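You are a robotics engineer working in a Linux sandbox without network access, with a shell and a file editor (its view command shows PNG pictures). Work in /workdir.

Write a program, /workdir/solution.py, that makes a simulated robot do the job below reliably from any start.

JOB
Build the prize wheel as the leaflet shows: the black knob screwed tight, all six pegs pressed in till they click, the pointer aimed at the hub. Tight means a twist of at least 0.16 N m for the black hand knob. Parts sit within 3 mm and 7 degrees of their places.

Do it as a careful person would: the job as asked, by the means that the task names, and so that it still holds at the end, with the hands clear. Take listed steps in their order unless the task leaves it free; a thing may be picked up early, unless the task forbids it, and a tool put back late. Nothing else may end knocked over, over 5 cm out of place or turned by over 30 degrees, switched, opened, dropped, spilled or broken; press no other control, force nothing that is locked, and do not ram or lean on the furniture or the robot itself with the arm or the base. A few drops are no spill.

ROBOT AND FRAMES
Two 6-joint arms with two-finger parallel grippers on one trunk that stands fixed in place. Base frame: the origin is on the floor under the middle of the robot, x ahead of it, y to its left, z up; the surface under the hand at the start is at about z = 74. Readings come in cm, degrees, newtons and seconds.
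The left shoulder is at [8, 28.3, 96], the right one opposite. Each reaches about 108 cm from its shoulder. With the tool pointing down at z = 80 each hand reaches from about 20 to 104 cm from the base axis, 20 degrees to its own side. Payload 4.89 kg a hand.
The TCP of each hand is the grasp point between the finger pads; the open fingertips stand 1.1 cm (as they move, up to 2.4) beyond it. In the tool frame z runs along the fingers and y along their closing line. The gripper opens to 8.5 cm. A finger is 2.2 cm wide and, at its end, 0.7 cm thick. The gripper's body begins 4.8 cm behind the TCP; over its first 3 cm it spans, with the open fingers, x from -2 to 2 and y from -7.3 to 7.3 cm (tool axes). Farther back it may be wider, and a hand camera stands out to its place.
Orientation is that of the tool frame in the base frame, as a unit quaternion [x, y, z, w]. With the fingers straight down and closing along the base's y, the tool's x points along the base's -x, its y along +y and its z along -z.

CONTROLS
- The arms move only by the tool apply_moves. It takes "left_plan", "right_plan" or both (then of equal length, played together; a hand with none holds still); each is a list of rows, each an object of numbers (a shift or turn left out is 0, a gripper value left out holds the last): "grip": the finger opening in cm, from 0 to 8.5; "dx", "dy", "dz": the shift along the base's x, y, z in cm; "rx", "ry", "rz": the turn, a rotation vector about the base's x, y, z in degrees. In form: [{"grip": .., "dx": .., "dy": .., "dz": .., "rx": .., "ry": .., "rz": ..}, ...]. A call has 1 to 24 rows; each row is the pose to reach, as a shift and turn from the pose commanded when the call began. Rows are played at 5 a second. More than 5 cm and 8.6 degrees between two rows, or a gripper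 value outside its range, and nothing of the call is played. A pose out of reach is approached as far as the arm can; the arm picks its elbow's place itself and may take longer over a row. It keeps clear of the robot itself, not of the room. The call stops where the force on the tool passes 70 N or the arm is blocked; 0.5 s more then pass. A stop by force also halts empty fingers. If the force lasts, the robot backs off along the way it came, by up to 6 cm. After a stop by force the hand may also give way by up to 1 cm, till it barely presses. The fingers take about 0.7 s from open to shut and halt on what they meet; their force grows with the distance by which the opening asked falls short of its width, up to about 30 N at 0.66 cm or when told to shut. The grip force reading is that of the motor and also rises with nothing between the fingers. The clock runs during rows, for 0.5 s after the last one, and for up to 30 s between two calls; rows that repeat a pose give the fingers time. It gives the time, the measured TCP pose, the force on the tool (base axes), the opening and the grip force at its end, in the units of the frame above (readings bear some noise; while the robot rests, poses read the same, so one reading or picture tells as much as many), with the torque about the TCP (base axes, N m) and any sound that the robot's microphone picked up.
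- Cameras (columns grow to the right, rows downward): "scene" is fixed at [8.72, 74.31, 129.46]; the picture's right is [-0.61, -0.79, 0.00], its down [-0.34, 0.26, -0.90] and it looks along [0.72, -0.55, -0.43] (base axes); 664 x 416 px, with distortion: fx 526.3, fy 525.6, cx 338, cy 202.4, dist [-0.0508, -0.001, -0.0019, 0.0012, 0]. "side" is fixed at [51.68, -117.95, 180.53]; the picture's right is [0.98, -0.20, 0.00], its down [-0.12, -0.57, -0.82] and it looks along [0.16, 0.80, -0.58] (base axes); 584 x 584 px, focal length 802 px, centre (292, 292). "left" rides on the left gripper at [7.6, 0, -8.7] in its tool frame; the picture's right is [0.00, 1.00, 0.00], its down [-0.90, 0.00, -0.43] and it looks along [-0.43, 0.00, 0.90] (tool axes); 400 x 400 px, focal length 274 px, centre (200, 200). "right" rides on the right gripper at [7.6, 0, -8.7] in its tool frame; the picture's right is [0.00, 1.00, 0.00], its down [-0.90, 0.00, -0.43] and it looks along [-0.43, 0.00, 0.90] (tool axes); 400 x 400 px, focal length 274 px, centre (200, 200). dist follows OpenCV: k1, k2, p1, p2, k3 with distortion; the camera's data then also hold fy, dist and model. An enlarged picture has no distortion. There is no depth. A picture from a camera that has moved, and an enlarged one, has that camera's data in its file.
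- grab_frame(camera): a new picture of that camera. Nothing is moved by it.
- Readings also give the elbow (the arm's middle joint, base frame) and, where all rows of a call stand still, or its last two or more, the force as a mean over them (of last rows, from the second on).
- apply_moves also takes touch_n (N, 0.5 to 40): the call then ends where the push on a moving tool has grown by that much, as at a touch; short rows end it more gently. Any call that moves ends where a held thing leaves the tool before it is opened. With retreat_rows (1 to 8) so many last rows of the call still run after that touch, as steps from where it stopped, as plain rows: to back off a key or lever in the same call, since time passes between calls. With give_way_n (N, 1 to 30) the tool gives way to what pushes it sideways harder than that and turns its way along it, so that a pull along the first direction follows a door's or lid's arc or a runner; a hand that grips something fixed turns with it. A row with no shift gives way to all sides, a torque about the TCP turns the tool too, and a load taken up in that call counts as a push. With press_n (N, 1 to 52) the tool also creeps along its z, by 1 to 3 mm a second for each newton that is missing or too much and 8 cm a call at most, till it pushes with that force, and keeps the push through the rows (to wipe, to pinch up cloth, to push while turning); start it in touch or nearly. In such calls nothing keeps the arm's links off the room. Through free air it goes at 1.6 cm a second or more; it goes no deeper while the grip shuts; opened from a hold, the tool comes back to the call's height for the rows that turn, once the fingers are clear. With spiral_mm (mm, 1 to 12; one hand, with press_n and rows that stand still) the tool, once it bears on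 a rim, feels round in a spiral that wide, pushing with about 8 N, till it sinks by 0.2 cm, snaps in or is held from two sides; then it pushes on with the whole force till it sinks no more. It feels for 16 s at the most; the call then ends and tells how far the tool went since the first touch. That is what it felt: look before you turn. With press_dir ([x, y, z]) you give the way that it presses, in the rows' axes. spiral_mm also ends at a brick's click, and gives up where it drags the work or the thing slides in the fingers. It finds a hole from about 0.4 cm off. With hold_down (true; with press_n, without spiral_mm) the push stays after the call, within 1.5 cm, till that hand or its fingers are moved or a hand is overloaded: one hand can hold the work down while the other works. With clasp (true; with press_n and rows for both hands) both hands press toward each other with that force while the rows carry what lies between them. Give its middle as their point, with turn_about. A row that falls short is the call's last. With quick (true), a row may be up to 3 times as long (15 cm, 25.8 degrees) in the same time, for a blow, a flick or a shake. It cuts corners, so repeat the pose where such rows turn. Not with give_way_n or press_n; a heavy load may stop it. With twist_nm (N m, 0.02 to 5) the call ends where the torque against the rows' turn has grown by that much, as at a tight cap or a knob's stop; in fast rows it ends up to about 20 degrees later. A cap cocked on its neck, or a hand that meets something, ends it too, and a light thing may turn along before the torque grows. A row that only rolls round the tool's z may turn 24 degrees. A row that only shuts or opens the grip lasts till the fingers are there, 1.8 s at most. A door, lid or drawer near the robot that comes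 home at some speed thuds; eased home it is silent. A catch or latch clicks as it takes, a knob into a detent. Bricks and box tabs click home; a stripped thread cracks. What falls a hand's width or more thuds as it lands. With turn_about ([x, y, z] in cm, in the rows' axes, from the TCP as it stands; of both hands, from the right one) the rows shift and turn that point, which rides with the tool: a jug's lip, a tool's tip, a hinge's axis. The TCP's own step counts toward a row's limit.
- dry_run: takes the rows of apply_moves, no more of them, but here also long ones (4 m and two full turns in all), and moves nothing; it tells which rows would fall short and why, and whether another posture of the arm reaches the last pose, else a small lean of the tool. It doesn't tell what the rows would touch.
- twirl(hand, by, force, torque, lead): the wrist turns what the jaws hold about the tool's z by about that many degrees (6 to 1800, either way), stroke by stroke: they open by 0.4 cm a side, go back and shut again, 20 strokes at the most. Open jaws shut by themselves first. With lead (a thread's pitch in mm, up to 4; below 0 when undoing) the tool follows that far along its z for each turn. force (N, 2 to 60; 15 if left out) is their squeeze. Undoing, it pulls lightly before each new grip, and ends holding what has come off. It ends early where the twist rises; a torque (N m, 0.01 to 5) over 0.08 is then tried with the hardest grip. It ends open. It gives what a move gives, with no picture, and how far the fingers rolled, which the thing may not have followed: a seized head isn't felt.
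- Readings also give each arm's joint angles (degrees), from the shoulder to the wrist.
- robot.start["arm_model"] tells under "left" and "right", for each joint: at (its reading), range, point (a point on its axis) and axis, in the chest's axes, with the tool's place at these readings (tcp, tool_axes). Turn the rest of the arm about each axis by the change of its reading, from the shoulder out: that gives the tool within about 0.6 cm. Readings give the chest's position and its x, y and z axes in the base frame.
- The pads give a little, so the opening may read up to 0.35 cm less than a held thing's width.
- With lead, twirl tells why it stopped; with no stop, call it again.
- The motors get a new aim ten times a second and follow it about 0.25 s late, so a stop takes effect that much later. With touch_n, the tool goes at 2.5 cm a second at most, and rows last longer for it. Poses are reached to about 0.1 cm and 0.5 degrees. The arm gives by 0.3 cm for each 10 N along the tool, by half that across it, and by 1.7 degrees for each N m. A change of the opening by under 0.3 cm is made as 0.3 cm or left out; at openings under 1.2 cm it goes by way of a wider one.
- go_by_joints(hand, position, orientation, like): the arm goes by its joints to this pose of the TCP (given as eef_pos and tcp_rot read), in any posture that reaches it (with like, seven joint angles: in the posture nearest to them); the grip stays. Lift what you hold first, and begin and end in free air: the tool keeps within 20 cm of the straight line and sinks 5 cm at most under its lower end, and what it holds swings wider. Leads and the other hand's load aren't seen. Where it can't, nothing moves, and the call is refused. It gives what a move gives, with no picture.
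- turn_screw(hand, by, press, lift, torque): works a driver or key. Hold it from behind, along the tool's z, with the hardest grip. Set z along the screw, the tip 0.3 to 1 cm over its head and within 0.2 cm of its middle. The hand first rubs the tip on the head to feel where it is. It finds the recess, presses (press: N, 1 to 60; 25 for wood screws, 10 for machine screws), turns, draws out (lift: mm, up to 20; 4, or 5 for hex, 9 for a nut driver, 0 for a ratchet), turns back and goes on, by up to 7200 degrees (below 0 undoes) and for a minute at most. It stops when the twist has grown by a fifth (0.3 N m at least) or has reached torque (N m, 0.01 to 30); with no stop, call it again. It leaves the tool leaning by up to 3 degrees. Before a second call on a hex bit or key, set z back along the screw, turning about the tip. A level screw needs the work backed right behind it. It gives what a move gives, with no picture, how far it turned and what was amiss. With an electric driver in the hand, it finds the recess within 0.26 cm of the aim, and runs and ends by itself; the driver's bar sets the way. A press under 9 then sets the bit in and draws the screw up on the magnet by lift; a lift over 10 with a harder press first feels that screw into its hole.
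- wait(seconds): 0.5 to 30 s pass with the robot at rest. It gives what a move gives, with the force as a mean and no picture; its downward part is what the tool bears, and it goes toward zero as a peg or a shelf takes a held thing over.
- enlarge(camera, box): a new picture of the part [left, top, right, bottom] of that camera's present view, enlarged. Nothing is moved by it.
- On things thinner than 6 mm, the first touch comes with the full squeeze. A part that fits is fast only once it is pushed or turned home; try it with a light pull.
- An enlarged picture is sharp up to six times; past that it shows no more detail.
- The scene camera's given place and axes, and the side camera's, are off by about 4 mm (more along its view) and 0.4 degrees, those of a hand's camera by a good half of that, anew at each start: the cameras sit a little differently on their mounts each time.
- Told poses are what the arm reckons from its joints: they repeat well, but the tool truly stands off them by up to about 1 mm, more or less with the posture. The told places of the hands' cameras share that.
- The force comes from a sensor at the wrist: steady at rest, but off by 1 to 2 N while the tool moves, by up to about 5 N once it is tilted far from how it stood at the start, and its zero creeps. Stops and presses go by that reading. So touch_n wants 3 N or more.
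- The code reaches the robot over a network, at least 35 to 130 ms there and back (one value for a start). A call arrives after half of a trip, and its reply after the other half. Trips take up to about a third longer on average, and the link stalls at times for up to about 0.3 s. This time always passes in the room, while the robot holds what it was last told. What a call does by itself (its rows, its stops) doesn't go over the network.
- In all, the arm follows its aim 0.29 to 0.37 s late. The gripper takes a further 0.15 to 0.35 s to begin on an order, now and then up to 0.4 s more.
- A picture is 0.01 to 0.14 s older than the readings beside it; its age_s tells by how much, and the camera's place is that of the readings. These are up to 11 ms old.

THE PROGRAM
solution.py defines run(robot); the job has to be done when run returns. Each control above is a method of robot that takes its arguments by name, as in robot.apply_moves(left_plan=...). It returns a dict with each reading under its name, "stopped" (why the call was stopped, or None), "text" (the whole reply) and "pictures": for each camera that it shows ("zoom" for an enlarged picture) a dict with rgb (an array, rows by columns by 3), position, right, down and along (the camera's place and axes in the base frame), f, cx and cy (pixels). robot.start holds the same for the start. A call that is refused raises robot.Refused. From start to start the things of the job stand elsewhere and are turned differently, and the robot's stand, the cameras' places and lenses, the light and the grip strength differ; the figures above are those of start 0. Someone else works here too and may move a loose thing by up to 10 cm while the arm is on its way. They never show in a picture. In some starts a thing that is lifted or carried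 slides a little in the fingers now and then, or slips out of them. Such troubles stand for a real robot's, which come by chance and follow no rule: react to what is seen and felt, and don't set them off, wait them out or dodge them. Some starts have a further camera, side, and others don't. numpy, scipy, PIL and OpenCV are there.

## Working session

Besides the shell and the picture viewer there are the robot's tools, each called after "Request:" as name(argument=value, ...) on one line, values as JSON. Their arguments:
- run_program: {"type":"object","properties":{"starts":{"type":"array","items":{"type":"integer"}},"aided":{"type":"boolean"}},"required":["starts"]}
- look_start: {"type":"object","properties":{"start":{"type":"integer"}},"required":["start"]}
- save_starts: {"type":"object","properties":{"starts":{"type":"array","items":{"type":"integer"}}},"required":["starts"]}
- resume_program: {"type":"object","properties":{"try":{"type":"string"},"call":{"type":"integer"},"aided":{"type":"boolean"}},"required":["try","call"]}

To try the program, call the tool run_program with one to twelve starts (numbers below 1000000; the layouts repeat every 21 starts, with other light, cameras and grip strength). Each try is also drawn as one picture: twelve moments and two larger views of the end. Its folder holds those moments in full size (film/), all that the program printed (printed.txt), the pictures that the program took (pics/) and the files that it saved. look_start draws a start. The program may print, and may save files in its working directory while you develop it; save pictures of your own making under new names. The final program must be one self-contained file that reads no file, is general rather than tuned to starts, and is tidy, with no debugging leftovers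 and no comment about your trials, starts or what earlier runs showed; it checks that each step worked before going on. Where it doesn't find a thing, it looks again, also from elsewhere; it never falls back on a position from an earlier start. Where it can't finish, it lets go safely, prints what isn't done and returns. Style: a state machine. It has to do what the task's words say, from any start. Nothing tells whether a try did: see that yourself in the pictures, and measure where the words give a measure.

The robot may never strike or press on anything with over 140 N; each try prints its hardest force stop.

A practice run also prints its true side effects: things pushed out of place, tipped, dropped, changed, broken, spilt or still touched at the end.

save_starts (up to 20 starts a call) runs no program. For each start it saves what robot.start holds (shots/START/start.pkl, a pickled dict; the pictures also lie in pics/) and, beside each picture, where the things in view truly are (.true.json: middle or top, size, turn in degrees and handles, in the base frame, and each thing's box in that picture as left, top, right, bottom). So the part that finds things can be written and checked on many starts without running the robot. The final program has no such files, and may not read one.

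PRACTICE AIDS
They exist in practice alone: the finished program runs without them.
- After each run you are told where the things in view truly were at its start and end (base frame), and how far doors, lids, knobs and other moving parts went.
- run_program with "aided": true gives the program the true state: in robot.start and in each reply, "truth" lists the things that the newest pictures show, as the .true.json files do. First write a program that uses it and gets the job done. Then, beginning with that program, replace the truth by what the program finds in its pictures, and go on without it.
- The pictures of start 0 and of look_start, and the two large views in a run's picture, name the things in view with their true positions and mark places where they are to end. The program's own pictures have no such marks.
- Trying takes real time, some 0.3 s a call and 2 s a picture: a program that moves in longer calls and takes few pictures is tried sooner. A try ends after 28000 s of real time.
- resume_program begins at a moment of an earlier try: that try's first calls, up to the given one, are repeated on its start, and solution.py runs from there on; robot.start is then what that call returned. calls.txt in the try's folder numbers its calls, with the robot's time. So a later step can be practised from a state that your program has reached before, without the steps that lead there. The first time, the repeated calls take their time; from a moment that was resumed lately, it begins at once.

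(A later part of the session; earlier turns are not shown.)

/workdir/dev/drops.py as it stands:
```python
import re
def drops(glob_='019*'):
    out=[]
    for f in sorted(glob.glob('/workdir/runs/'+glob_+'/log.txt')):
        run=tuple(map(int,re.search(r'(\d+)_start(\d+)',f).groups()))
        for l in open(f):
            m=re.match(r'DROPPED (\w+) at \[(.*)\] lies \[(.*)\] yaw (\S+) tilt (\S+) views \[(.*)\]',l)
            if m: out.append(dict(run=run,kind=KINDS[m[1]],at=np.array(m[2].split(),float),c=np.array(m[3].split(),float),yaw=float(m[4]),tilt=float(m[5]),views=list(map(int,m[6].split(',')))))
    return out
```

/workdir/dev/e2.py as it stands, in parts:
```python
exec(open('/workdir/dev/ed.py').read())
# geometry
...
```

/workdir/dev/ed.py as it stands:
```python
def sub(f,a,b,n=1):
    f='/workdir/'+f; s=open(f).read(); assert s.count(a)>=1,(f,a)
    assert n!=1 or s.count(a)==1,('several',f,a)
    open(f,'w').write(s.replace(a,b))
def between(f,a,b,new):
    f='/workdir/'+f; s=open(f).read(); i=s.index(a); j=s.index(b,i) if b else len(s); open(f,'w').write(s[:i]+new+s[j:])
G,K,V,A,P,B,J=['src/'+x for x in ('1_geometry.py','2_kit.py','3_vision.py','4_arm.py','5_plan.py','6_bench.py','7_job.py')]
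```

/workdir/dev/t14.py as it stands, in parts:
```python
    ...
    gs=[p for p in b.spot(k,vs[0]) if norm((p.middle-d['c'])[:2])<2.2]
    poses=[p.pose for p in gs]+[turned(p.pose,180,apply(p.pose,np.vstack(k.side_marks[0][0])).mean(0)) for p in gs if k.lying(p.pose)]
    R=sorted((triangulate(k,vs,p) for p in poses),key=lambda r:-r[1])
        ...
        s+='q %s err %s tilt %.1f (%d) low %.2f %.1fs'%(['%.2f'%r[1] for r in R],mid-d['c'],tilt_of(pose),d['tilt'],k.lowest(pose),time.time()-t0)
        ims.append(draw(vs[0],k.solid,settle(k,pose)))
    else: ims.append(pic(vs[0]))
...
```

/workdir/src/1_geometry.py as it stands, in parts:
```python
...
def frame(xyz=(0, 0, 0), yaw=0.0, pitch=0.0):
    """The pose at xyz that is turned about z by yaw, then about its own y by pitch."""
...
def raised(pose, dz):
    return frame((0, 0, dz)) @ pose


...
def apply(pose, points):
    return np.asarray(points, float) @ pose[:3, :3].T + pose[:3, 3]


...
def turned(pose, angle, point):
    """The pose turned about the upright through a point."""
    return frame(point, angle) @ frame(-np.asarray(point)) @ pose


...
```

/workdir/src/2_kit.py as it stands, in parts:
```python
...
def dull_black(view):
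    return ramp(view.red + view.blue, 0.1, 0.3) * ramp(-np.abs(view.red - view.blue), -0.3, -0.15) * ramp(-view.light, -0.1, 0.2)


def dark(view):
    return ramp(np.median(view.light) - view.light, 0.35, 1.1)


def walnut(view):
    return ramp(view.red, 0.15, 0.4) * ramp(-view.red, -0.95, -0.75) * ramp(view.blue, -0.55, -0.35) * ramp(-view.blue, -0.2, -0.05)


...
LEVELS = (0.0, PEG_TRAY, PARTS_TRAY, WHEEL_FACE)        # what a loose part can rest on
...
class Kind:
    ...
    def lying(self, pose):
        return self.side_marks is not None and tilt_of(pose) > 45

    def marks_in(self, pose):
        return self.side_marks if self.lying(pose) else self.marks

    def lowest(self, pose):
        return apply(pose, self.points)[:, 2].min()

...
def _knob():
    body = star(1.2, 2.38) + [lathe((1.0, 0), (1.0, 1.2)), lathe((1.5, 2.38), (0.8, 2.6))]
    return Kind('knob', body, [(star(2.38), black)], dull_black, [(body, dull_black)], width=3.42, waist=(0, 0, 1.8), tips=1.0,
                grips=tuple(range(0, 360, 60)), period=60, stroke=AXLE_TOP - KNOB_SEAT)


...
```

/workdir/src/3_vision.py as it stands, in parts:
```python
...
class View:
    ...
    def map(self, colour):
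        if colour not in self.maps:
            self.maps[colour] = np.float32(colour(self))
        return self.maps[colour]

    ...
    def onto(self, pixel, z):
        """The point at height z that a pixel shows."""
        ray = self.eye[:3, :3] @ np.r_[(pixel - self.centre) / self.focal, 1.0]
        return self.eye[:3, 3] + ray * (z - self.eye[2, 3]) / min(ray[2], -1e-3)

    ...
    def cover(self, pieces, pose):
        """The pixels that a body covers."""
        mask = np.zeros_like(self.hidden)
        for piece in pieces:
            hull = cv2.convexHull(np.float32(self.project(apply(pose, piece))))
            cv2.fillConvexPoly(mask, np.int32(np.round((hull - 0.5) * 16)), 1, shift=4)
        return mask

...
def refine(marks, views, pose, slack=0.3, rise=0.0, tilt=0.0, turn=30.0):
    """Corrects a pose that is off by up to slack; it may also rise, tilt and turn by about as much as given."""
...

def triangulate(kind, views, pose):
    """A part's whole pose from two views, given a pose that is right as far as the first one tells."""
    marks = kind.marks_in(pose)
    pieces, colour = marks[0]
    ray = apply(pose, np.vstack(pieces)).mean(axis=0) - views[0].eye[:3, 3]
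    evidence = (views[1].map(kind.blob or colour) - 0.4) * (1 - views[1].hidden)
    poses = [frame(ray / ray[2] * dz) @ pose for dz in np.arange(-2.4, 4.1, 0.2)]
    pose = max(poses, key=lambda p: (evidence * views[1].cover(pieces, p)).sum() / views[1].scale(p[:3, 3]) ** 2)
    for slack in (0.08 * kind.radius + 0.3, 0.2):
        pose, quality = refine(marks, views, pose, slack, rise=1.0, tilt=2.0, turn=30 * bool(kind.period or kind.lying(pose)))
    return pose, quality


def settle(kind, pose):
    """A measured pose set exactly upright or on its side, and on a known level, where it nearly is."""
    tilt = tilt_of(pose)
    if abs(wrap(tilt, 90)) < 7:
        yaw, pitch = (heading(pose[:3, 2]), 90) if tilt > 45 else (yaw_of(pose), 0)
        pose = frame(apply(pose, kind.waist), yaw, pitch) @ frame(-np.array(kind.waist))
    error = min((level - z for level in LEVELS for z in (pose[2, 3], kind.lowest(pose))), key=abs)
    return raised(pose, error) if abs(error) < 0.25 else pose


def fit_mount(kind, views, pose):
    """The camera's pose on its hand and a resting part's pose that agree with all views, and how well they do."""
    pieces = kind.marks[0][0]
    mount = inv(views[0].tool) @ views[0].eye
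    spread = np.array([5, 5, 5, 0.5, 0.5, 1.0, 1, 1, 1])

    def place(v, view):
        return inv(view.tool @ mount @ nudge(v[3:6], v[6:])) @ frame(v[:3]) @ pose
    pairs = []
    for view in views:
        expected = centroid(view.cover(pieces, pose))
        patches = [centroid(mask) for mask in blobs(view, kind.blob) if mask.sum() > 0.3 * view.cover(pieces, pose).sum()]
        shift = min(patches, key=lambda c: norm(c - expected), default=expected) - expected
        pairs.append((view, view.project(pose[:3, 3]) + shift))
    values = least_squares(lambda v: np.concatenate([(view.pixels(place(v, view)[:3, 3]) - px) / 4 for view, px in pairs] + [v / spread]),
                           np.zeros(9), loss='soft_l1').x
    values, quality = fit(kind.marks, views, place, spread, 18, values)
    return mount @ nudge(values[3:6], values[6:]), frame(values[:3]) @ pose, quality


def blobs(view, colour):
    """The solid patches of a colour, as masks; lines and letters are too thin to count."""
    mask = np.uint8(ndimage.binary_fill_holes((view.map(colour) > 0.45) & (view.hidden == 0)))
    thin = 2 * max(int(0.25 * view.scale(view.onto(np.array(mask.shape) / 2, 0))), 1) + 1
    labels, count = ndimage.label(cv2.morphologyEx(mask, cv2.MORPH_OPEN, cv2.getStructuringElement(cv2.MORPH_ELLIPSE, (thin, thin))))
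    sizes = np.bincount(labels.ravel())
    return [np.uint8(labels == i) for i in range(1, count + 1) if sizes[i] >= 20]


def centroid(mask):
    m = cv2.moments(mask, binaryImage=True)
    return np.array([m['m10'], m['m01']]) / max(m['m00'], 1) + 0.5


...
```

View /workdir/dev/a.png

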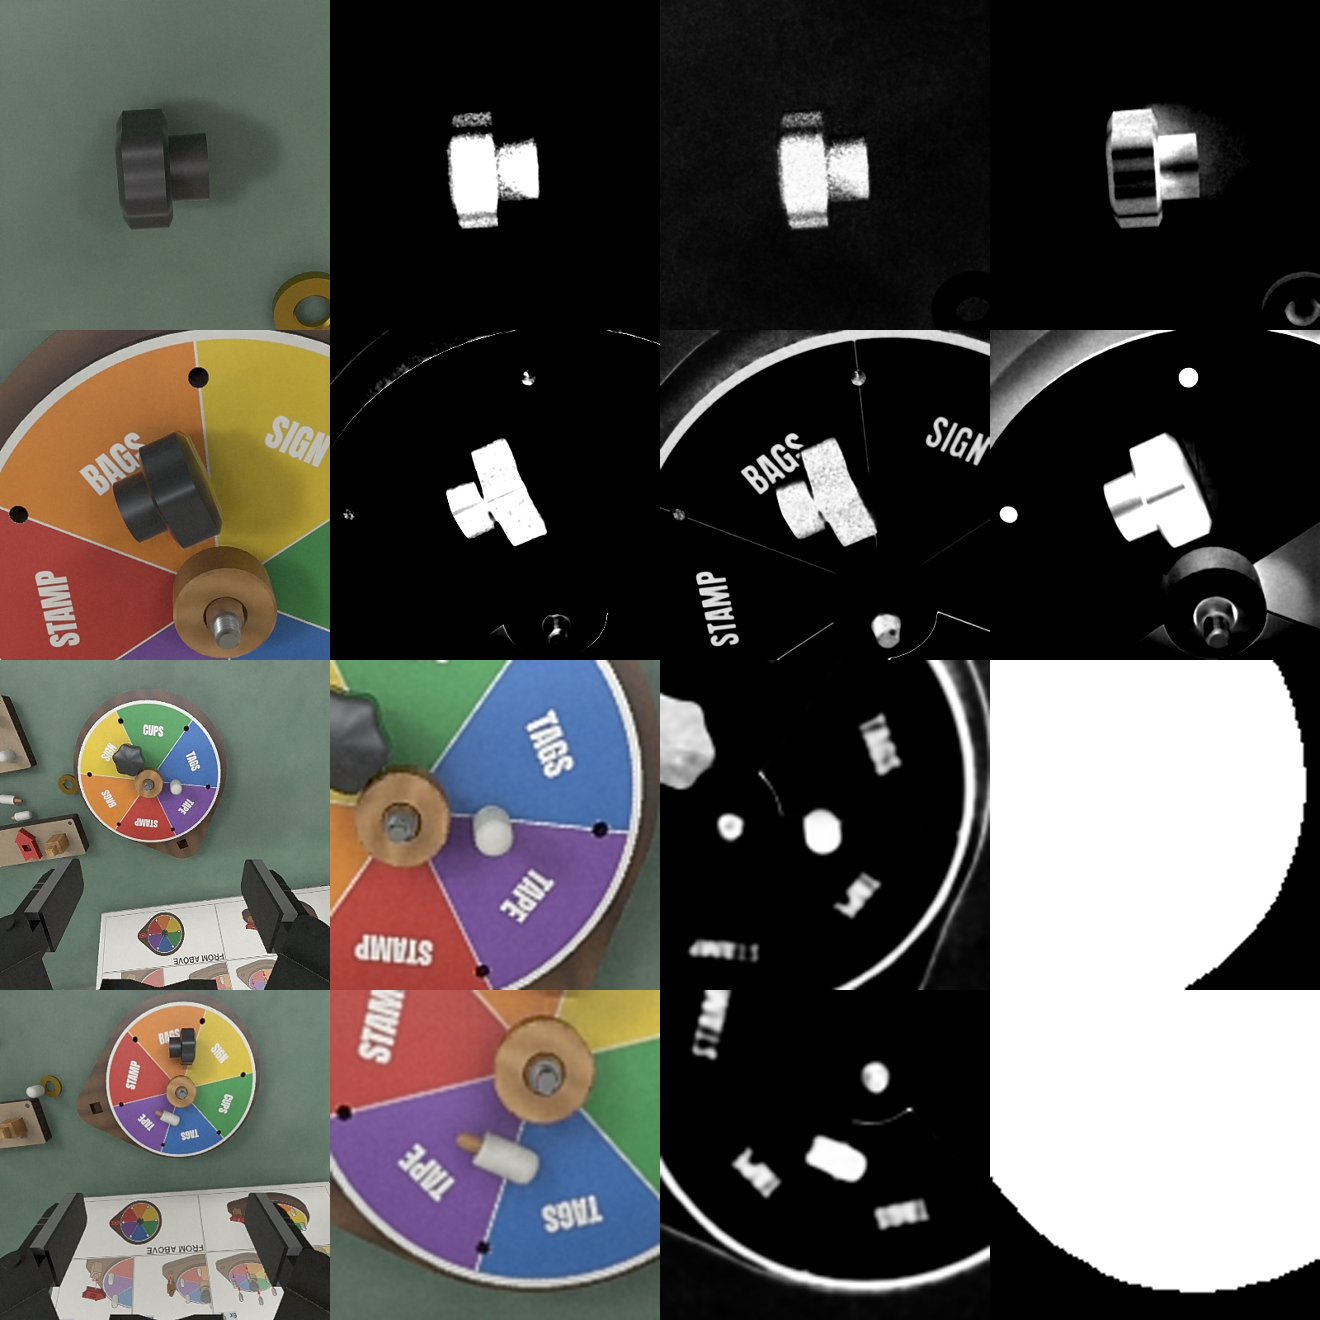

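```bash
cd /workdir && cat > /tmp/e.py <<'E'
exec(open('/workdir/dev/ed.py').read())
sub(K,'''def walnut(view):''','''def glossy_black(view):
    return np.maximum(dull_black(view), dark(view))


def walnut(view):''')
sub(K,"[(body, dull_black)]","[(body, glossy_black)]")
between(V,'def triangulate','def fit_mount','''def triangulate(kind, views, pose):
    """A part's place in two views and how well it fits, given a pose that is right as far as the first one tells."""
    marks = kind.marks_in(pose)
    pieces, colour = marks[0]
    ray = apply(pose, np.vstack(pieces)).mean(axis=0) - views[0].eye[:3, 3]
    evidence = (views[1].map(kind.blob or colour) - 0.4) * (1 - views[1].hidden)
    poses = [frame(ray / ray[2] * dz) @ pose for dz in np.arange(-2.4, 4.1, 0.2)]
    pose = max(poses, key=lambda p: (evidence * views[1].cover(pieces, p)).sum() / views[1].scale(p[:3, 3]) ** 2)
    for slack in (0.08 * kind.radius + 0.3, 0.2):
        pose, quality = refine(marks, views, pose, slack, rise=1.0, turn=kind.turn_spread(pose))
    return pose, quality


def measure(kind, views, guesses):
    """The best of some guesses at a part's pose, corrected by two views, and how well it fits."""
    for guess in [pose for pose in guesses if kind.lying(pose)]:
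        guesses = guesses + [turned(guess, 180, apply(guess, np.vstack(kind.side_marks[0][0])).mean(axis=0))]
    pose, quality = max((triangulate(kind, views, guess) for guess in guesses), key=lambda o: o[1])
    if quality < 0.85:
        tilted, better = refine(kind.marks_in(pose), views, pose, 0.08 * kind.radius + 0.3, 1.0, 5.0, kind.turn_spread(pose))
        if better > quality + 0.12:
            return tilted, better
    error = min((level - z for level in LEVELS for z in (pose[2, 3], kind.lowest(pose))), key=abs)
    return raised(pose, error * (abs(error) < 0.25)), quality


''')
sub(K,'''    def lowest(self, pose):''','''    def turn_spread(self, pose):
        """How far a fit may turn the part; not at all if it looks the same at every turn."""
        return 30.0 * bool(self.period or self.lying(pose))

    def lowest(self, pose):''')
between(V,'def blobs','def centroid','''def blobs(view, colour):
    """The solid patches of a colour, as masks; small holes count with them, and thin lines and letters don't count."""
    mask = (view.map(colour) > 0.45) & (view.hidden == 0)
    scale = view.scale(view.onto(np.array(mask.shape) / 2, 0))
    holes = ndimage.label(ndimage.binary_fill_holes(mask) & ~mask)[0]
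    mask = np.uint8(mask | (holes > 0) & (np.bincount(holes.ravel())[holes] < 6 * scale ** 2))
    thin = 2 * max(int(0.25 * scale), 1) + 1
    labels, count = ndimage.label(cv2.morphologyEx(mask, cv2.MORPH_OPEN, cv2.getStructuringElement(cv2.MORPH_ELLIPSE, (thin, thin))))
    sizes = np.bincount(labels.ravel())
    return [np.uint8(labels == i) for i in range(1, count + 1) if sizes[i] >= 20]


''')
between('dev/t14.py','    poses=[p.pose','    s=','    R=[measure(k,vs,[p.pose for p in gs])] if gs else []\n')
sub('dev/t14.py','settle(k,pose)','pose')
E
python3 /tmp/e.py && python3 dev/t14.py
```

```text
 0 washer  far ['0.83'] false [] | q ['1.00'] err [ 0.02 -0.03  0.05] tilt 0.0 (180) low -0.00 0.2s
 1 knob    far ['0.63', '0.60'] false [] | q ['1.00'] err [ 0.01 -0.07  0.  ] tilt 0.0 (0) low 3.80 1.5s
 2 peg     far ['0.80', '0.70'] false ['0.87', '0.68', '0.62', '0.60'] | q ['0.93'] err [ 0.06 -0.07 -0.04] tilt 90.0 (90) low 0.00 1.6s
 3 peg     far ['0.92', '0.55'] false ['0.86', '0.63', '0.58', '0.49'] | q ['1.00'] err [-0.05 -0.08  0.  ] tilt 0.0 (0) low 0.65 1.4s
 4 peg     far ['0.83'] false ['0.83', '0.53', '0.51'] | q ['0.92'] err [-0.06 -0.12 -0.04] tilt 90.0 (90) low 0.00 0.9s
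 5 peg     far ['0.77', '0.47'] false ['0.80', '0.77'] | q ['1.00'] err [ 0.05 -0.12  0.05] tilt 0.0 (0) low 3.80 1.0s
 6 peg     far ['0.84', '0.57'] false ['0.86', '0.84', '0.65', '0.64'] | q ['0.94'] err [-0.01 -0.09 -0.04] tilt 90.0 (90) low 0.00 1.3s
 7 peg     far ['0.85', '0.67'] false ['0.84', '0.84', '0.78', '0.74'] | q ['0.92'] err [ 0.04 -0.04 -0.04] tilt 90.0 (90) low 0.00 1.3s
 8 post    far ['0.71', '0.54'] false [] | q ['0.88'] err [ 0.06 -0.17  0.  ] tilt 90.0 (90) low 0.00 1.1s
 9 pointer far ['0.86'] false [] | q ['0.98'] err [ 0.01 -0.11  0.  ] tilt 0.0 (0) low -0.00 0.7s
10 washer  far ['0.81'] false [] | q ['1.00'] err [-0.05 -0.05  0.05] tilt 0.0 (0) low -0.00 0.4s
11 knob    far ['0.63', '0.61'] false [] | q ['0.84'] err [-0.02 -0.07  0.35] tilt 90.0 (90) low 0.43 3.2s
12 peg     far ['0.85', '0.83'] false ['0.56'] | q ['0.85'] err [ 0.08 -0.04 -0.04] tilt 90.0 (90) low 0.00 2.1s
13 peg     far ['0.93', '0.61'] false ['0.86', '0.79', '0.68'] | q ['1.00'] err [ 0.03 -0.06  0.05] tilt 0.0 (0) low 0.00 0.9s
14 peg     far ['0.84', '0.57'] false ['0.87', '0.78', '0.70', '0.68'] | q ['0.89'] err [0.04 0.   0.06] tilt 90.0 (90) low 0.00 0.6s
15 peg     far ['0.92', '0.59'] false ['0.84', '0.77', '0.73', '0.72'] | q ['1.00'] err [-0.04 -0.06  0.05] tilt 0.0 (0) low 0.00 0.7s
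16 peg     far ['0.79', '0.65'] false ['0.94', '0.86', '0.82', '0.74'] | q ['0.96'] err [ 0.09 -0.01 -0.04] tilt 90.0 (90) low 0.00 0.7s
17 peg     far ['0.84', '0.57'] false ['0.95', '0.85', '0.84', '0.82'] | q ['0.95'] err [ 0.03 -0.02 -0.04] tilt 90.0 (90) low 0.00 0.7s
18 post    far ['0.62'] false [] | q ['0.87'] err [ 0.03 -0.01  0.05] tilt 0.0 (0) low 2.05 0.5s
19 pointer far ['0.87'] false [] | q ['0.99'] err [ 0.01  0.   -0.  ] tilt 0.0 (180) low -0.00 0.3s
20 washer  far ['0.78'] false [] | q ['0.94'] err [-0.05  0.02  0.05] tilt 0.0 (0) low -0.00 0.2s
21 knob    far ['0.49'] false [] | q ['0.91'] err [-0.1   0.04  0.06] tilt 89.3 (90) low 3.83 0.9s
22 peg     far ['0.95', '0.61'] false ['0.82', '0.57', '0.57', '0.56'] | q ['1.00'] err [ 0.   -0.02  0.2 ] tilt 0.0 (0) low 0.65 0.8s
23 peg     far ['0.68', '0.59'] false ['0.92', '0.74', '0.56'] | q ['0.94'] err [ 0.   -0.01 -0.04] tilt 90.0 (90) low 3.80 0.6s
24 peg     far ['0.80', '0.75'] false ['0.93', '0.73', '0.62', '0.61'] | q ['0.92'] err [-0.03 -0.05 -0.04] tilt 90.0 (90) low 0.00 0.9s
25 peg     far ['0.61'] false ['0.79', '0.67', '0.55'] | q ['0.87'] err [ 0.04 -0.02 -0.04] tilt 90.0 (90) low 3.80 0.8s
26 peg     far ['0.87', '0.56'] false ['0.93', '0.76', '0.75', '0.74'] | q ['0.92'] err [ 0.03 -0.04 -0.04] tilt 90.0 (90) low 0.00 0.5s
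27 peg     far ['0.78', '0.60'] false ['0.82', '0.81', '0.62', '0.58'] | q ['0.88'] err [-0.03 -0.01 -0.04] tilt 90.0 (90) low 0.00 0.8s
28 post    far ['0.66'] false [] | q ['0.90'] err [-0.07 -0.01  0.  ] tilt 0.0 (0) low 0.00 0.4s
29 pointer far ['0.88'] false [] | q ['0.99'] err [-0.07 -0.   -0.05] tilt 0.0 (0) low 2.05 0.2s
```

View /workdir/dev/a.png

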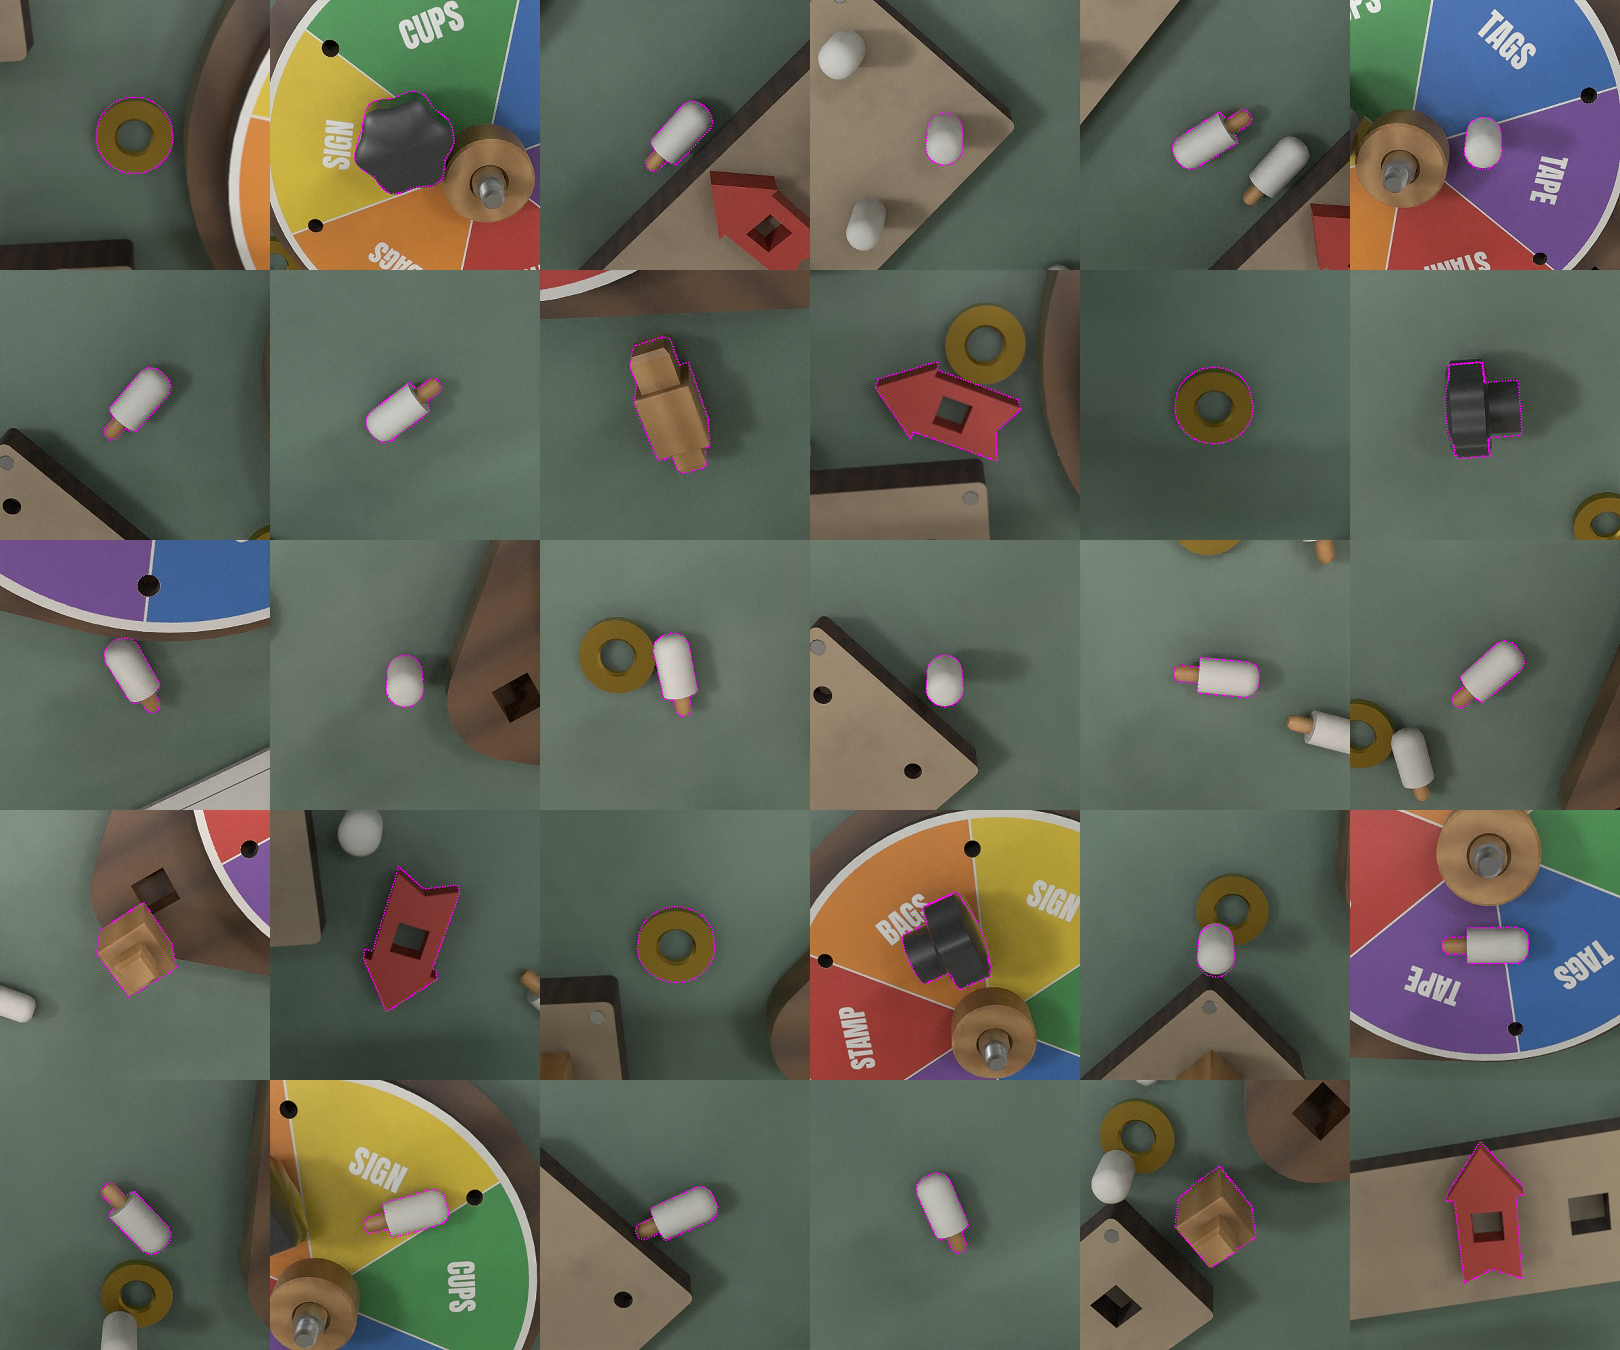

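```bash
cd /workdir && awk '/== insert knob/,/== check knob/' runs/017_start5/log.txt | cut -c1-230 | head -60; awk '/== insert peg/,/== check peg/' runs/017_start5/log.txt | cut -c1-200 | head -40; python3 dev/brief.py '017_start[39]' | cut -c1-200
```

```text
== insert knob  cpu 8
   #130 t197 l {'touch_n': 8} [86.83 6.35 11.01 y-38.2 l-0.2] F[-0.4  0.   0.6] T[-0.01, -0.07, 0.02] o3.52  
   #131 t199 l {'touch_n': 5} [86.82 6.37 10.21 y-38.2 l-0.2] F[-0.6  0.   1. ] T[-0.04, -0.06, 0.02] o3.52 STOP stopped in row 7 (left hand): touch 
== tighten knob  cpu 8
   #132 t201 l {'press_n': 3} [86.82 6.37 10.21 y-38.2 l-0.2] F[-0.6  0.3  3.3] T[-0.05, -0.11, 0.03] o3.52  
   #133 t205 l {'press_n': 3} [86.74 6.35 10.16 y-160.3 l-0.1] F[-1.2 -2.7  3.8] T[0.17, 0.19, 0.02] o3.52  
   #134 t207 l  [86.75 6.38 10.18 y-160.3 l0.1] F[ 0.5 -2.4 -2.7] T[0.12, 0.07, 0.03] o3.52  
   #135 t208 l  [86.80 6.46 10.17 y-160.2 l-0.1] F[ 0.6 -0.9 -4.2] T[0.12, 0.04, 0.0] o3.52  
   #136 t209 l  [86.82 6.45 10.31 y-160.2 l-0.1] F[-0.1  0.2  0. ] T[-0.02, 0.0, 0.02] o4.64  
   #137 t214 l  [86.92 6.43 10.28 y-1.9 l0.0] F[-0.5 -0.1  0.3] T[0.01, -0.05, 0.01] o4.64  
   #138 t218 l  [86.87 6.45 10.29 y139.8 l0.1] F[0.1 0.  0.3] T[-0.02, 0.0, 0.02] o4.64  
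   #139 t221 l  [86.85 6.47 10.32 y139.8 l0.1] F[0.  0.1 0.6] T[-0.06, 0.01, 0.01] o3.52  
   #140 t227 l {'twist_nm': 0.1} [86.83 6.48 10.28 y20.0 l0.1] F[-3.1  1.6  1.2] T[0.19, 0.09, 0.05] o3.52  
   #141 t231 l {'twist_nm': 0.1} [86.85 6.41 10.23 y-100.0 l0.0] F[1.5 2.6 0.6] T[0.13, -0.18, 0.05] o3.52  
   #142 t234 l {'twist_nm': 0.1} [86.81 6.39 10.21 y-160.1 l-0.1] F[ 2.8 -2.2  0.4] T[0.02, -0.08, 0.05] o3.52  
   #143 t236 l  [86.81 6.38 10.21 y-160.1 l0.1] F[-0.3  0.   0.5] T[0.0, -0.04, 0.03] o4.64  
   #144 t241 l  [86.86 6.43 10.17 y-2.2 l0.1] F[-0.5 -0.1  1.1] T[0.01, -0.08, 0.02] o4.64  
   #145 t245 l  [86.83 6.44 10.19 y139.9 l0.1] F[-0.5  0.3  0.6] T[-0.04, -0.06, 0.02] o4.64  
   #146 t247 l  [86.79 6.39 10.21 y139.9 l0.1] F[-2.3 -1.4  1.3] T[-0.14, -0.02, 0.01] o3.52  
   #147 t255 l {'twist_nm': 0.1} [86.80 6.40 10.17 y20.0 l0.1] F[ 1.6 -1.6  0.2] T[0.21, 0.13, 0.02] o3.52  
   #148 t260 l {'twist_nm': 0.1} [86.80 6.37 10.12 y-100.1 l-0.2] F[-0.6  0.5  0.4] T[-0.06, -0.06, 0.05] o3.52  
   #149 t263 l {'twist_nm': 0.1} [86.79 6.38 10.10 y-160.0 l-0.0] F[-0.6 -0.1  0.3] T[0.03, -0.07, 0.04] o3.52  
   #150 t264 l  [86.79 6.38 10.10 y-160.0 l-0.0] F[-0.4 -0.5  0.3] T[0.06, -0.04, 0.02] o4.64  
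   #151 t269 l  [86.81 6.36 10.08 y-2.2 l0.2] F[-0.8 -0.5  0.5] T[0.07, -0.12, 0.03] o4.64  
   #152 t273 l  [86.84 6.45 10.08 y139.9 l0.2] F[-0.8 -0.2  0.2] T[0.04, -0.11, 0.01] o4.64  
   #153 t275 l  [86.78 6.39 10.12 y139.9 l0.3] F[-2.2 -2.1  0.8] T[0.0, 0.0, 0.01] o3.52  
   #154 t283 l {'twist_nm': 0.1} [86.80 6.38 10.08 y20.0 l0.0] F[-3.6  1.8  0.9] T[0.02, -0.02, 0.05] o3.52  
   #155 t288 l {'twist_nm': 0.1} [86.77 6.36 10.03 y-100.0 l0.0] F[-1.2  0.5  0.9] T[-0.06, -0.16, 0.03] o3.52  
   #156 t291 l {'twist_nm': 0.1} [86.76 6.37 10.01 y-160.0 l-0.0] F[-0.3  0.6  0.4] T[-0.07, 0.0, 0.02] o3.52  
   #157 t292 l  [86.76 6.37 10.01 y-160.0 l-0.0] F[-0.1  0.3  0.5] T[-0.06, 0.0, -0.01] o4.64  
   #158 t297 l  [86.85 6.38 9.95 y-2.1 l0.1] F[-0.3 -0.2  0.6] T[0.02, -0.04, 0.02] o4.64  
   #159 t302 l  [86.85 6.41 9.98 y139.8 l0.0] F[-0.3  0.   0.9] T[-0.02, -0.05, 0.01] o4.64  
   #160 t303 l  [86.77 6.35 10.03 y139.8 l0.0] F[ 1.5 -3.4  0.8] T[0.0, -0.04, 0.02] o3.52  
   #161 t308 l {'twist_nm': 0.1} [86.76 6.40 10.00 y22.1 l-0.1] F[-0.5 -2.8  1.4] T[0.19, 0.13, 0.05] o3.52  
   #162 t312 l {'twist_nm': 0.1} [86.81 6.41 9.95 y-95.2 l-0.1] F[-1.5  1.3  0. ] T[-0.07, -0.33, 0.04] o3.52  
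   #163 t316 l {'twist_nm': 0.1} [86.86 6.44 9.94 y-160.1 l0.2] F[-0.9  3.   0. ] T[-0.27, -0.22, 0.03] o3.52  
   #164 t317 l  [86.81 6.41 9.92 y-160.1 l0.3] F[-0.1  0.4  0. ] T[-0.06, 0.0, 0.02] o4.64  
   #165 t322 l  [86.81 6.48 9.89 y-2.1 l0.2] F[-0.4  0.3  0.4] T[-0.04, -0.06, 0.0] o4.64  
   #166 t327 l  [86.78 6.44 9.88 y140.1 l0.1] F[-0.3  0.1  0.1] T[0.0, -0.04, 0.01] o4.64  
   #167 t329 l  [86.79 6.46 9.91 y140.1 l-0.0] F[0.6 1.5 0.8] T[-0.02, -0.11, 0.02] o3.52  
   #168 t333 l {'twist_nm': 0.1} [86.86 6.46 9.87 y19.8 l0.1] F[1.8 1.7 0.5] T[0.0, -0.11, 0.04] o3.52  
   #169 t338 l {'twist_nm': 0.1} [86.85 6.40 9.82 y-100.0 l0.0] F[-1.2  0.4  0.6] T[-0.04, -0.13, 0.07] o3.52  
   #170 t341 l {'twist_nm': 0.1} [86.82 6.42 9.80 y-160.1 l-0.1] F[-0.3  0.3  0. ] T[-0.02, -0.01, 0.04] o3.52  
   #171 t342 l  [86.82 6.42 9.80 y-160.1 l-0.1] F[0.  0.3 0.2] T[-0.05, 0.02, 0.02] o4.64  
   #172 t347 l  [86.83 6.45 9.74 y-2.3 l0.0] F[ 0.5  0.4 -0.1] T[-0.08, 0.07, 0.02] o4.64  
   #173 t352 l  [86.81 6.41 9.74 y139.8 l0.1] F[-0.6  0.3  0.6] T[-0.02, -0.08, 0.0] o4.64  
   #174 t354 l  [86.83 6.44 9.77 y139.8 l0.1] F[0.6 1.2 1.5] T[0.06, -0.1, 0.0] o3.52  
   #175 t360 l {'twist_nm': 0.1} [86.85 6.43 9.73 y20.2 l0.1] F[0.4 0.1 1.3] T[-0.06, -0.05, 0.03] o3.52  
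   #176 t365 l {'twist_nm': 0.1} [86.83 6.41 9.69 y-99.9 l-0.2] F[0.  0.3 0.3] T[-0.05, 0.0, 0.03] o3.52  
   #177 t368 l {'twist_nm': 0.1} [86.80 6.43 9.68 y-160.0 l0.0] F[0.3 0.6 0.5] T[-0.06, 0.05, 0.02] o3.52  
   #178 t369 l  [86.80 6.43 9.68 y-160.0 l0.0] F[-0.5  0.2  0.8] T[-0.02, -0.07, 0.01] o4.64  
   #179 t374 l  [86.79 6.40 9.66 y-1.9 l0.0] F[ 0.5  0.  -0.1] T[-0.01, 0.05, 0.0] o4.64  
   #180 t379 l  [86.82 6.45 9.73 y140.0 l0.1] F[-0.3 -0.1  0.7] T[0.01, -0.04, 0.0] o4.64  
   #181 t380 l  [86.82 6.44 9.74 y140.0 l0.1] F[-0.4  0.2  0.8] T[-0.02, -0.05, 0.01] o3.52  
   #182 t387 l {'twist_nm': 0.1} [86.84 6.45 9.69 y19.9 l-0.0] F[-0.7  0.2  0.3] T[-0.05, -0.14, 0.06] o3.52  
   #183 t392 l {'twist_nm': 0.1} [86.82 6.43 9.65 y-83.5 l-0.0] F[-0.5  0.4  0.8] T[-0.03, -0.06, -0.17] o3.52 STOP stopped in row 19 (left hand): the torque grew by the amount asked; the commanded pose is now the measured one 
   #184 t393 l  [86.82 6.43 9.65 y-85.5 l-0.0] F[-0.1  0.1  0.6] T[-0.02, -0.02, 0.2] o3.52  
   #185 t395 l  [86.82 6.43 9.65 y-88.2 l-0.0] F[-0.6  0.8  0.5] T[-0.11, -0.09, 0.23] o3.52  
   #186 t397 l  [86.82 6.43 9.65 y-91.6 l0.0] F[0.3 0.5 0.5] T[-0.06, 0.06, 0.27] o3.52  
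   #187 t398 l  [86.82 6.43 9.65 y-92.1 l0.0] F[0.3 0.6 0.8] T[-0.08, 0.05, 0.01] o4.03  
== insert peg  cpu 10
   #203 t422 l {'touch_n': 8} [92.39 1.94 8.11 y-23.7 l10.1] F[-0.2  0.   0.5] T[0.01, 0.0, 0.01] o1.28  
   #204 t424 l {'touch_n': 5} [92.38 1.96 7.23 y-23.7 l10.1] F[-0.1  0.5  1.5] T[-0.06, -0.01, -0.01] o1.28 STOP stopped in row 7 (left hand): touch 
      gap 0.53
== click peg  cpu 10
   #205 t427 l {'press_n': 12} [92.39 2.03 6.88 y-23.7 l10.3] F[-2.2  1.7 11. ] T[-0.02, 0.04, 0.0] o1.28  
      gap 0.18
   #206 t429 l {'press_n': 17} [92.41 2.02 6.43 y-23.6 l10.3] F[-2.7  2.4 16.9] T[-0.02, 0.07, 0.0] o1.28  ['heard: snap']
   #207 t432 l  [92.38 2.03 6.50 y-23.6 l10.3] F[-0.4  0.8  0.4] T[-0.1, -0.07, -0.02] o1.92  
   #208 t434 l  [92.39 1.96 7.97 y-23.6 l10.3] F[ 0.2  0.3 -0.5] T[-0.06, 0.03, -0.01] o1.95  
== check peg  cpu 10
== insert peg  cpu 12
   #223 t455 l {'touch_n': 8} [93.26 9.26 8.05 y-8.1 l10.4] F[ 0.   0.  -0.3] T[-0.02, -0.02, -0.01] o1.28  
   #224 t457 l {'touch_n': 5} [93.34 9.28 7.15 y-8.1 l10.4] F[0.9 0.4 1.4] T[-0.05, 0.02, 0.0] o1.28 STOP stopped in row 7 (left hand): touch 
      gap 0.47
== click peg  cpu 12
   #225 t460 l {'press_n': 12} [93.36 9.21 6.82 y-8.1 l10.6] F[-2.  -1.1 11.2] T[-0.09, 0.13, 0.01] o1.28  
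      gap 0.14
   #226 t462 l {'press_n': 17} [93.36 9.19 6.39 y-8.1 l10.7] F[-3.  -0.6 17.2] T[-0.16, 0.13, -0.01] o1.28  ['heard: snap']
   #227 t464 l  [93.39 9.19 6.47 y-8.1 l10.7] F[0.3 0.4 0.3] T[-0.07, 0.05, -0.02] o1.92  
   #228 t466 l  [93.31 9.26 7.80 y-7.9 l10.3] F[0.7 0.4 0. ] T[-0.07, 0.09, -0.04] o1.95  
== check peg  cpu 12
== insert peg  cpu 150
   #244 t492 r {'touch_n': 8} [85.81 -0.87 8.01 y21.6 l-0.1] F[-0.8 -0.7  0.3] T[0.13, -0.09, -0.01] o1.28  
   #245 t494 r {'touch_n': 5} [85.79 -0.86 7.01 y21.6 l-0.1] F[-0.3 -1.2  0.8] T[0.19, -0.04, -0.01] o1.28 STOP stopped in row 7 (right hand): touch 
      gap 0.37
== click peg  cpu 150
   #246 t497 r {'press_n': 12} [85.91 -0.86 6.75 y21.6 l0.2] F[-1.2 -1.9 11.2] T[0.11, 0.01, 0.01] o1.28  
      gap 0.11
   #247 t499 r {'press_n': 17} [85.87 -0.85 6.34 y21.4 l0.5] F[-0.2 -1.6 16.6] T[0.09, 0.02, 0.01] o1.28  ['heard: snap']
   #248 t502 r  [85.88 -0.89 6.44 y21.4 l0.5] F[-0.5 -0.6  0.2] T[0.11, -0.04, 0.01] o1.92  
   #249 t503 r  [85.83 -0.82 7.93 y21.4 l-0.1] F[-0.6 -0.7 -0.1] T[0.14, -0.03, -0.02] o1.95  
== check peg  cpu 150
== insert peg  cpu 151
   #266 t536 l {'touch_n': 8} [87.72 13.83 7.91 y-7.7 l-0.1] F[-1.1  0.1  0.1] T[-0.04, -0.15, 0.02] o1.28  
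   #267 t538 l {'touch_n': 5} [87.82 13.75 6.98 y-7.7 l-0.1] F[-0.3  0.4  1.2] T[-0.1, -0.05, 0.02] o1.28 STOP stopped in row 7 (left hand): touch 
      gap 0.42
== click peg  cpu 151
   #268 t540 l {'press_n': 12} [87.88 13.75 6.70 y-7.7 l0.2] F[-1.1 -0.4 11.9] T[-0.16, -0.12, 0.02] o1.28  
      gap 0.14
## 017_start3
 (v35 white 0.54)
disc: l#55 l0 g0.02
whee: l#74 l0 g-0.02 w+0
wash: (v91 brass 0.29) !!find: the washer is not where it was <recover>
wash: (v98 brass 0.28) !!find: the washer is not where it was <recover>
wash: (v105 brass 0.26) !!find: the washer is not where it was <recover>
wash: (v112 brass 0.26) !!find: the washer is not where it was <recover>
wash: (v119 brass 0.28) !!find: the washer is not where it was <recover>
wash: (v126 brass 0.28) !!find: the washer is not where it was <recover>
wash: (v133 brass 0.28) !!find: the washer is not where it was <recover>
wash: r#147 l0 <set_down> g-0.04
wash: l#162 l0 g-0.01 w-0
knob: l#180 l0 tw 0.21 0.22 0.26 0.32 w-0
peg: l#254 l14 g0.49 <click> g0.18 snap w-0
peg: l#275 l4 g0.47 <click> g0.20 snap w-0
peg: r#297 l-0 g0.46 <click> g0.12 snap w-1
peg: l#318 l4 g0.48 <click> g0.18 snap w+1
peg: r#340 l-0 g0.46 <click> g0.14 snap w-1
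peg: r#360 l-0 g0.47 <click> g0.16 snap w-1
post: r#381 l-0 g-0.07 w-2
poin: r#399 l-0 g-0.04 w-2
## 017_start9

disc: l#47 l0 g-0.03
whee: l#66 l-0 g0.01 w+0
wash: r#90 l-0 <set_down> g-0.04
wash: l#105 l-0 g-0.02 w-0
knob: l#123 l0 tw 0.18 0.21 0.23 0.27 w+1
peg: l#197 l14 g0.44 <click> g0.24 snap w-1
peg: l#217 l9 g0.46 <click> g0.17 snap w+0
peg: r#239 l5 g0.43 <click> snap w+0
peg: l#259 l-0 g0.51 <click> g0.16 snap w+1
peg: r#281 l-0 g0.48 <click> g0.13 snap w+1
peg: l#302 l0 g0.50 <click> g0.21 snap w+0
post: r#323 l0 g-0.06 w+0
poin: r#341 l0 g-0.04 w-0
```

```bash
cd /workdir && for r in 017_start5 017_start1 017_start2 017_start6 017_start8 018_start10; do echo $r; grep '^==' runs/$r/log.txt | awk '{c=$NF; if (c-p>4) print "   ", prev, " -> ", $0; p=c; prev=$0}'; tail -1 runs/$r/log.txt | cut -c1-150; done; nproc; free -g
```

```text
017_start5
    == pick peg  cpu 14  ->  == aim peg  cpu 150
   #353 t705 r  [44.01 -46.01 25.95 y-26.5 l-0.0] F[ 0.4 -0.2 -0.2] T[0.05, 0.12, -0.06] o2.75  
017_start1
   #238 t479 l  [76.40 -7.74 13.78 y-29.8 l-0.2] F[0.  0.6 0.1] T[-0.07, -0.01, 0.02] o2.45  
017_start2
   #256 t489 l  [75.59 -7.87 8.19 y-29.9 l5.0] F[-0.1  0.2  0.5] T[-0.03, -0.01, 0.01] o2.48  
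017_start6
   #226 t465 l  [70.77 -18.43 4.33 y-30.1 l-0.0] F[ 0.5 -0.1  0.4] T[-0.01, 0.06, 0.0] o1.33  
017_start8
    == find peg  cpu 14  ->  == pick peg  cpu 140
   #397 t722 l  [44.01 45.93 25.97 y26.6 l0.2] F[ 0.6 -0.1 -0.3] T[0.03, 0.09, -0.01] o2.79  
018_start10
not done: disc, wheel, washer, knob, peg, peg, peg, peg, peg, peg, post, pointer
2
               total        used        free      shared  buff/cache   available
Mem:               3           0           3           0           0           3
Swap:              0           0           0
```

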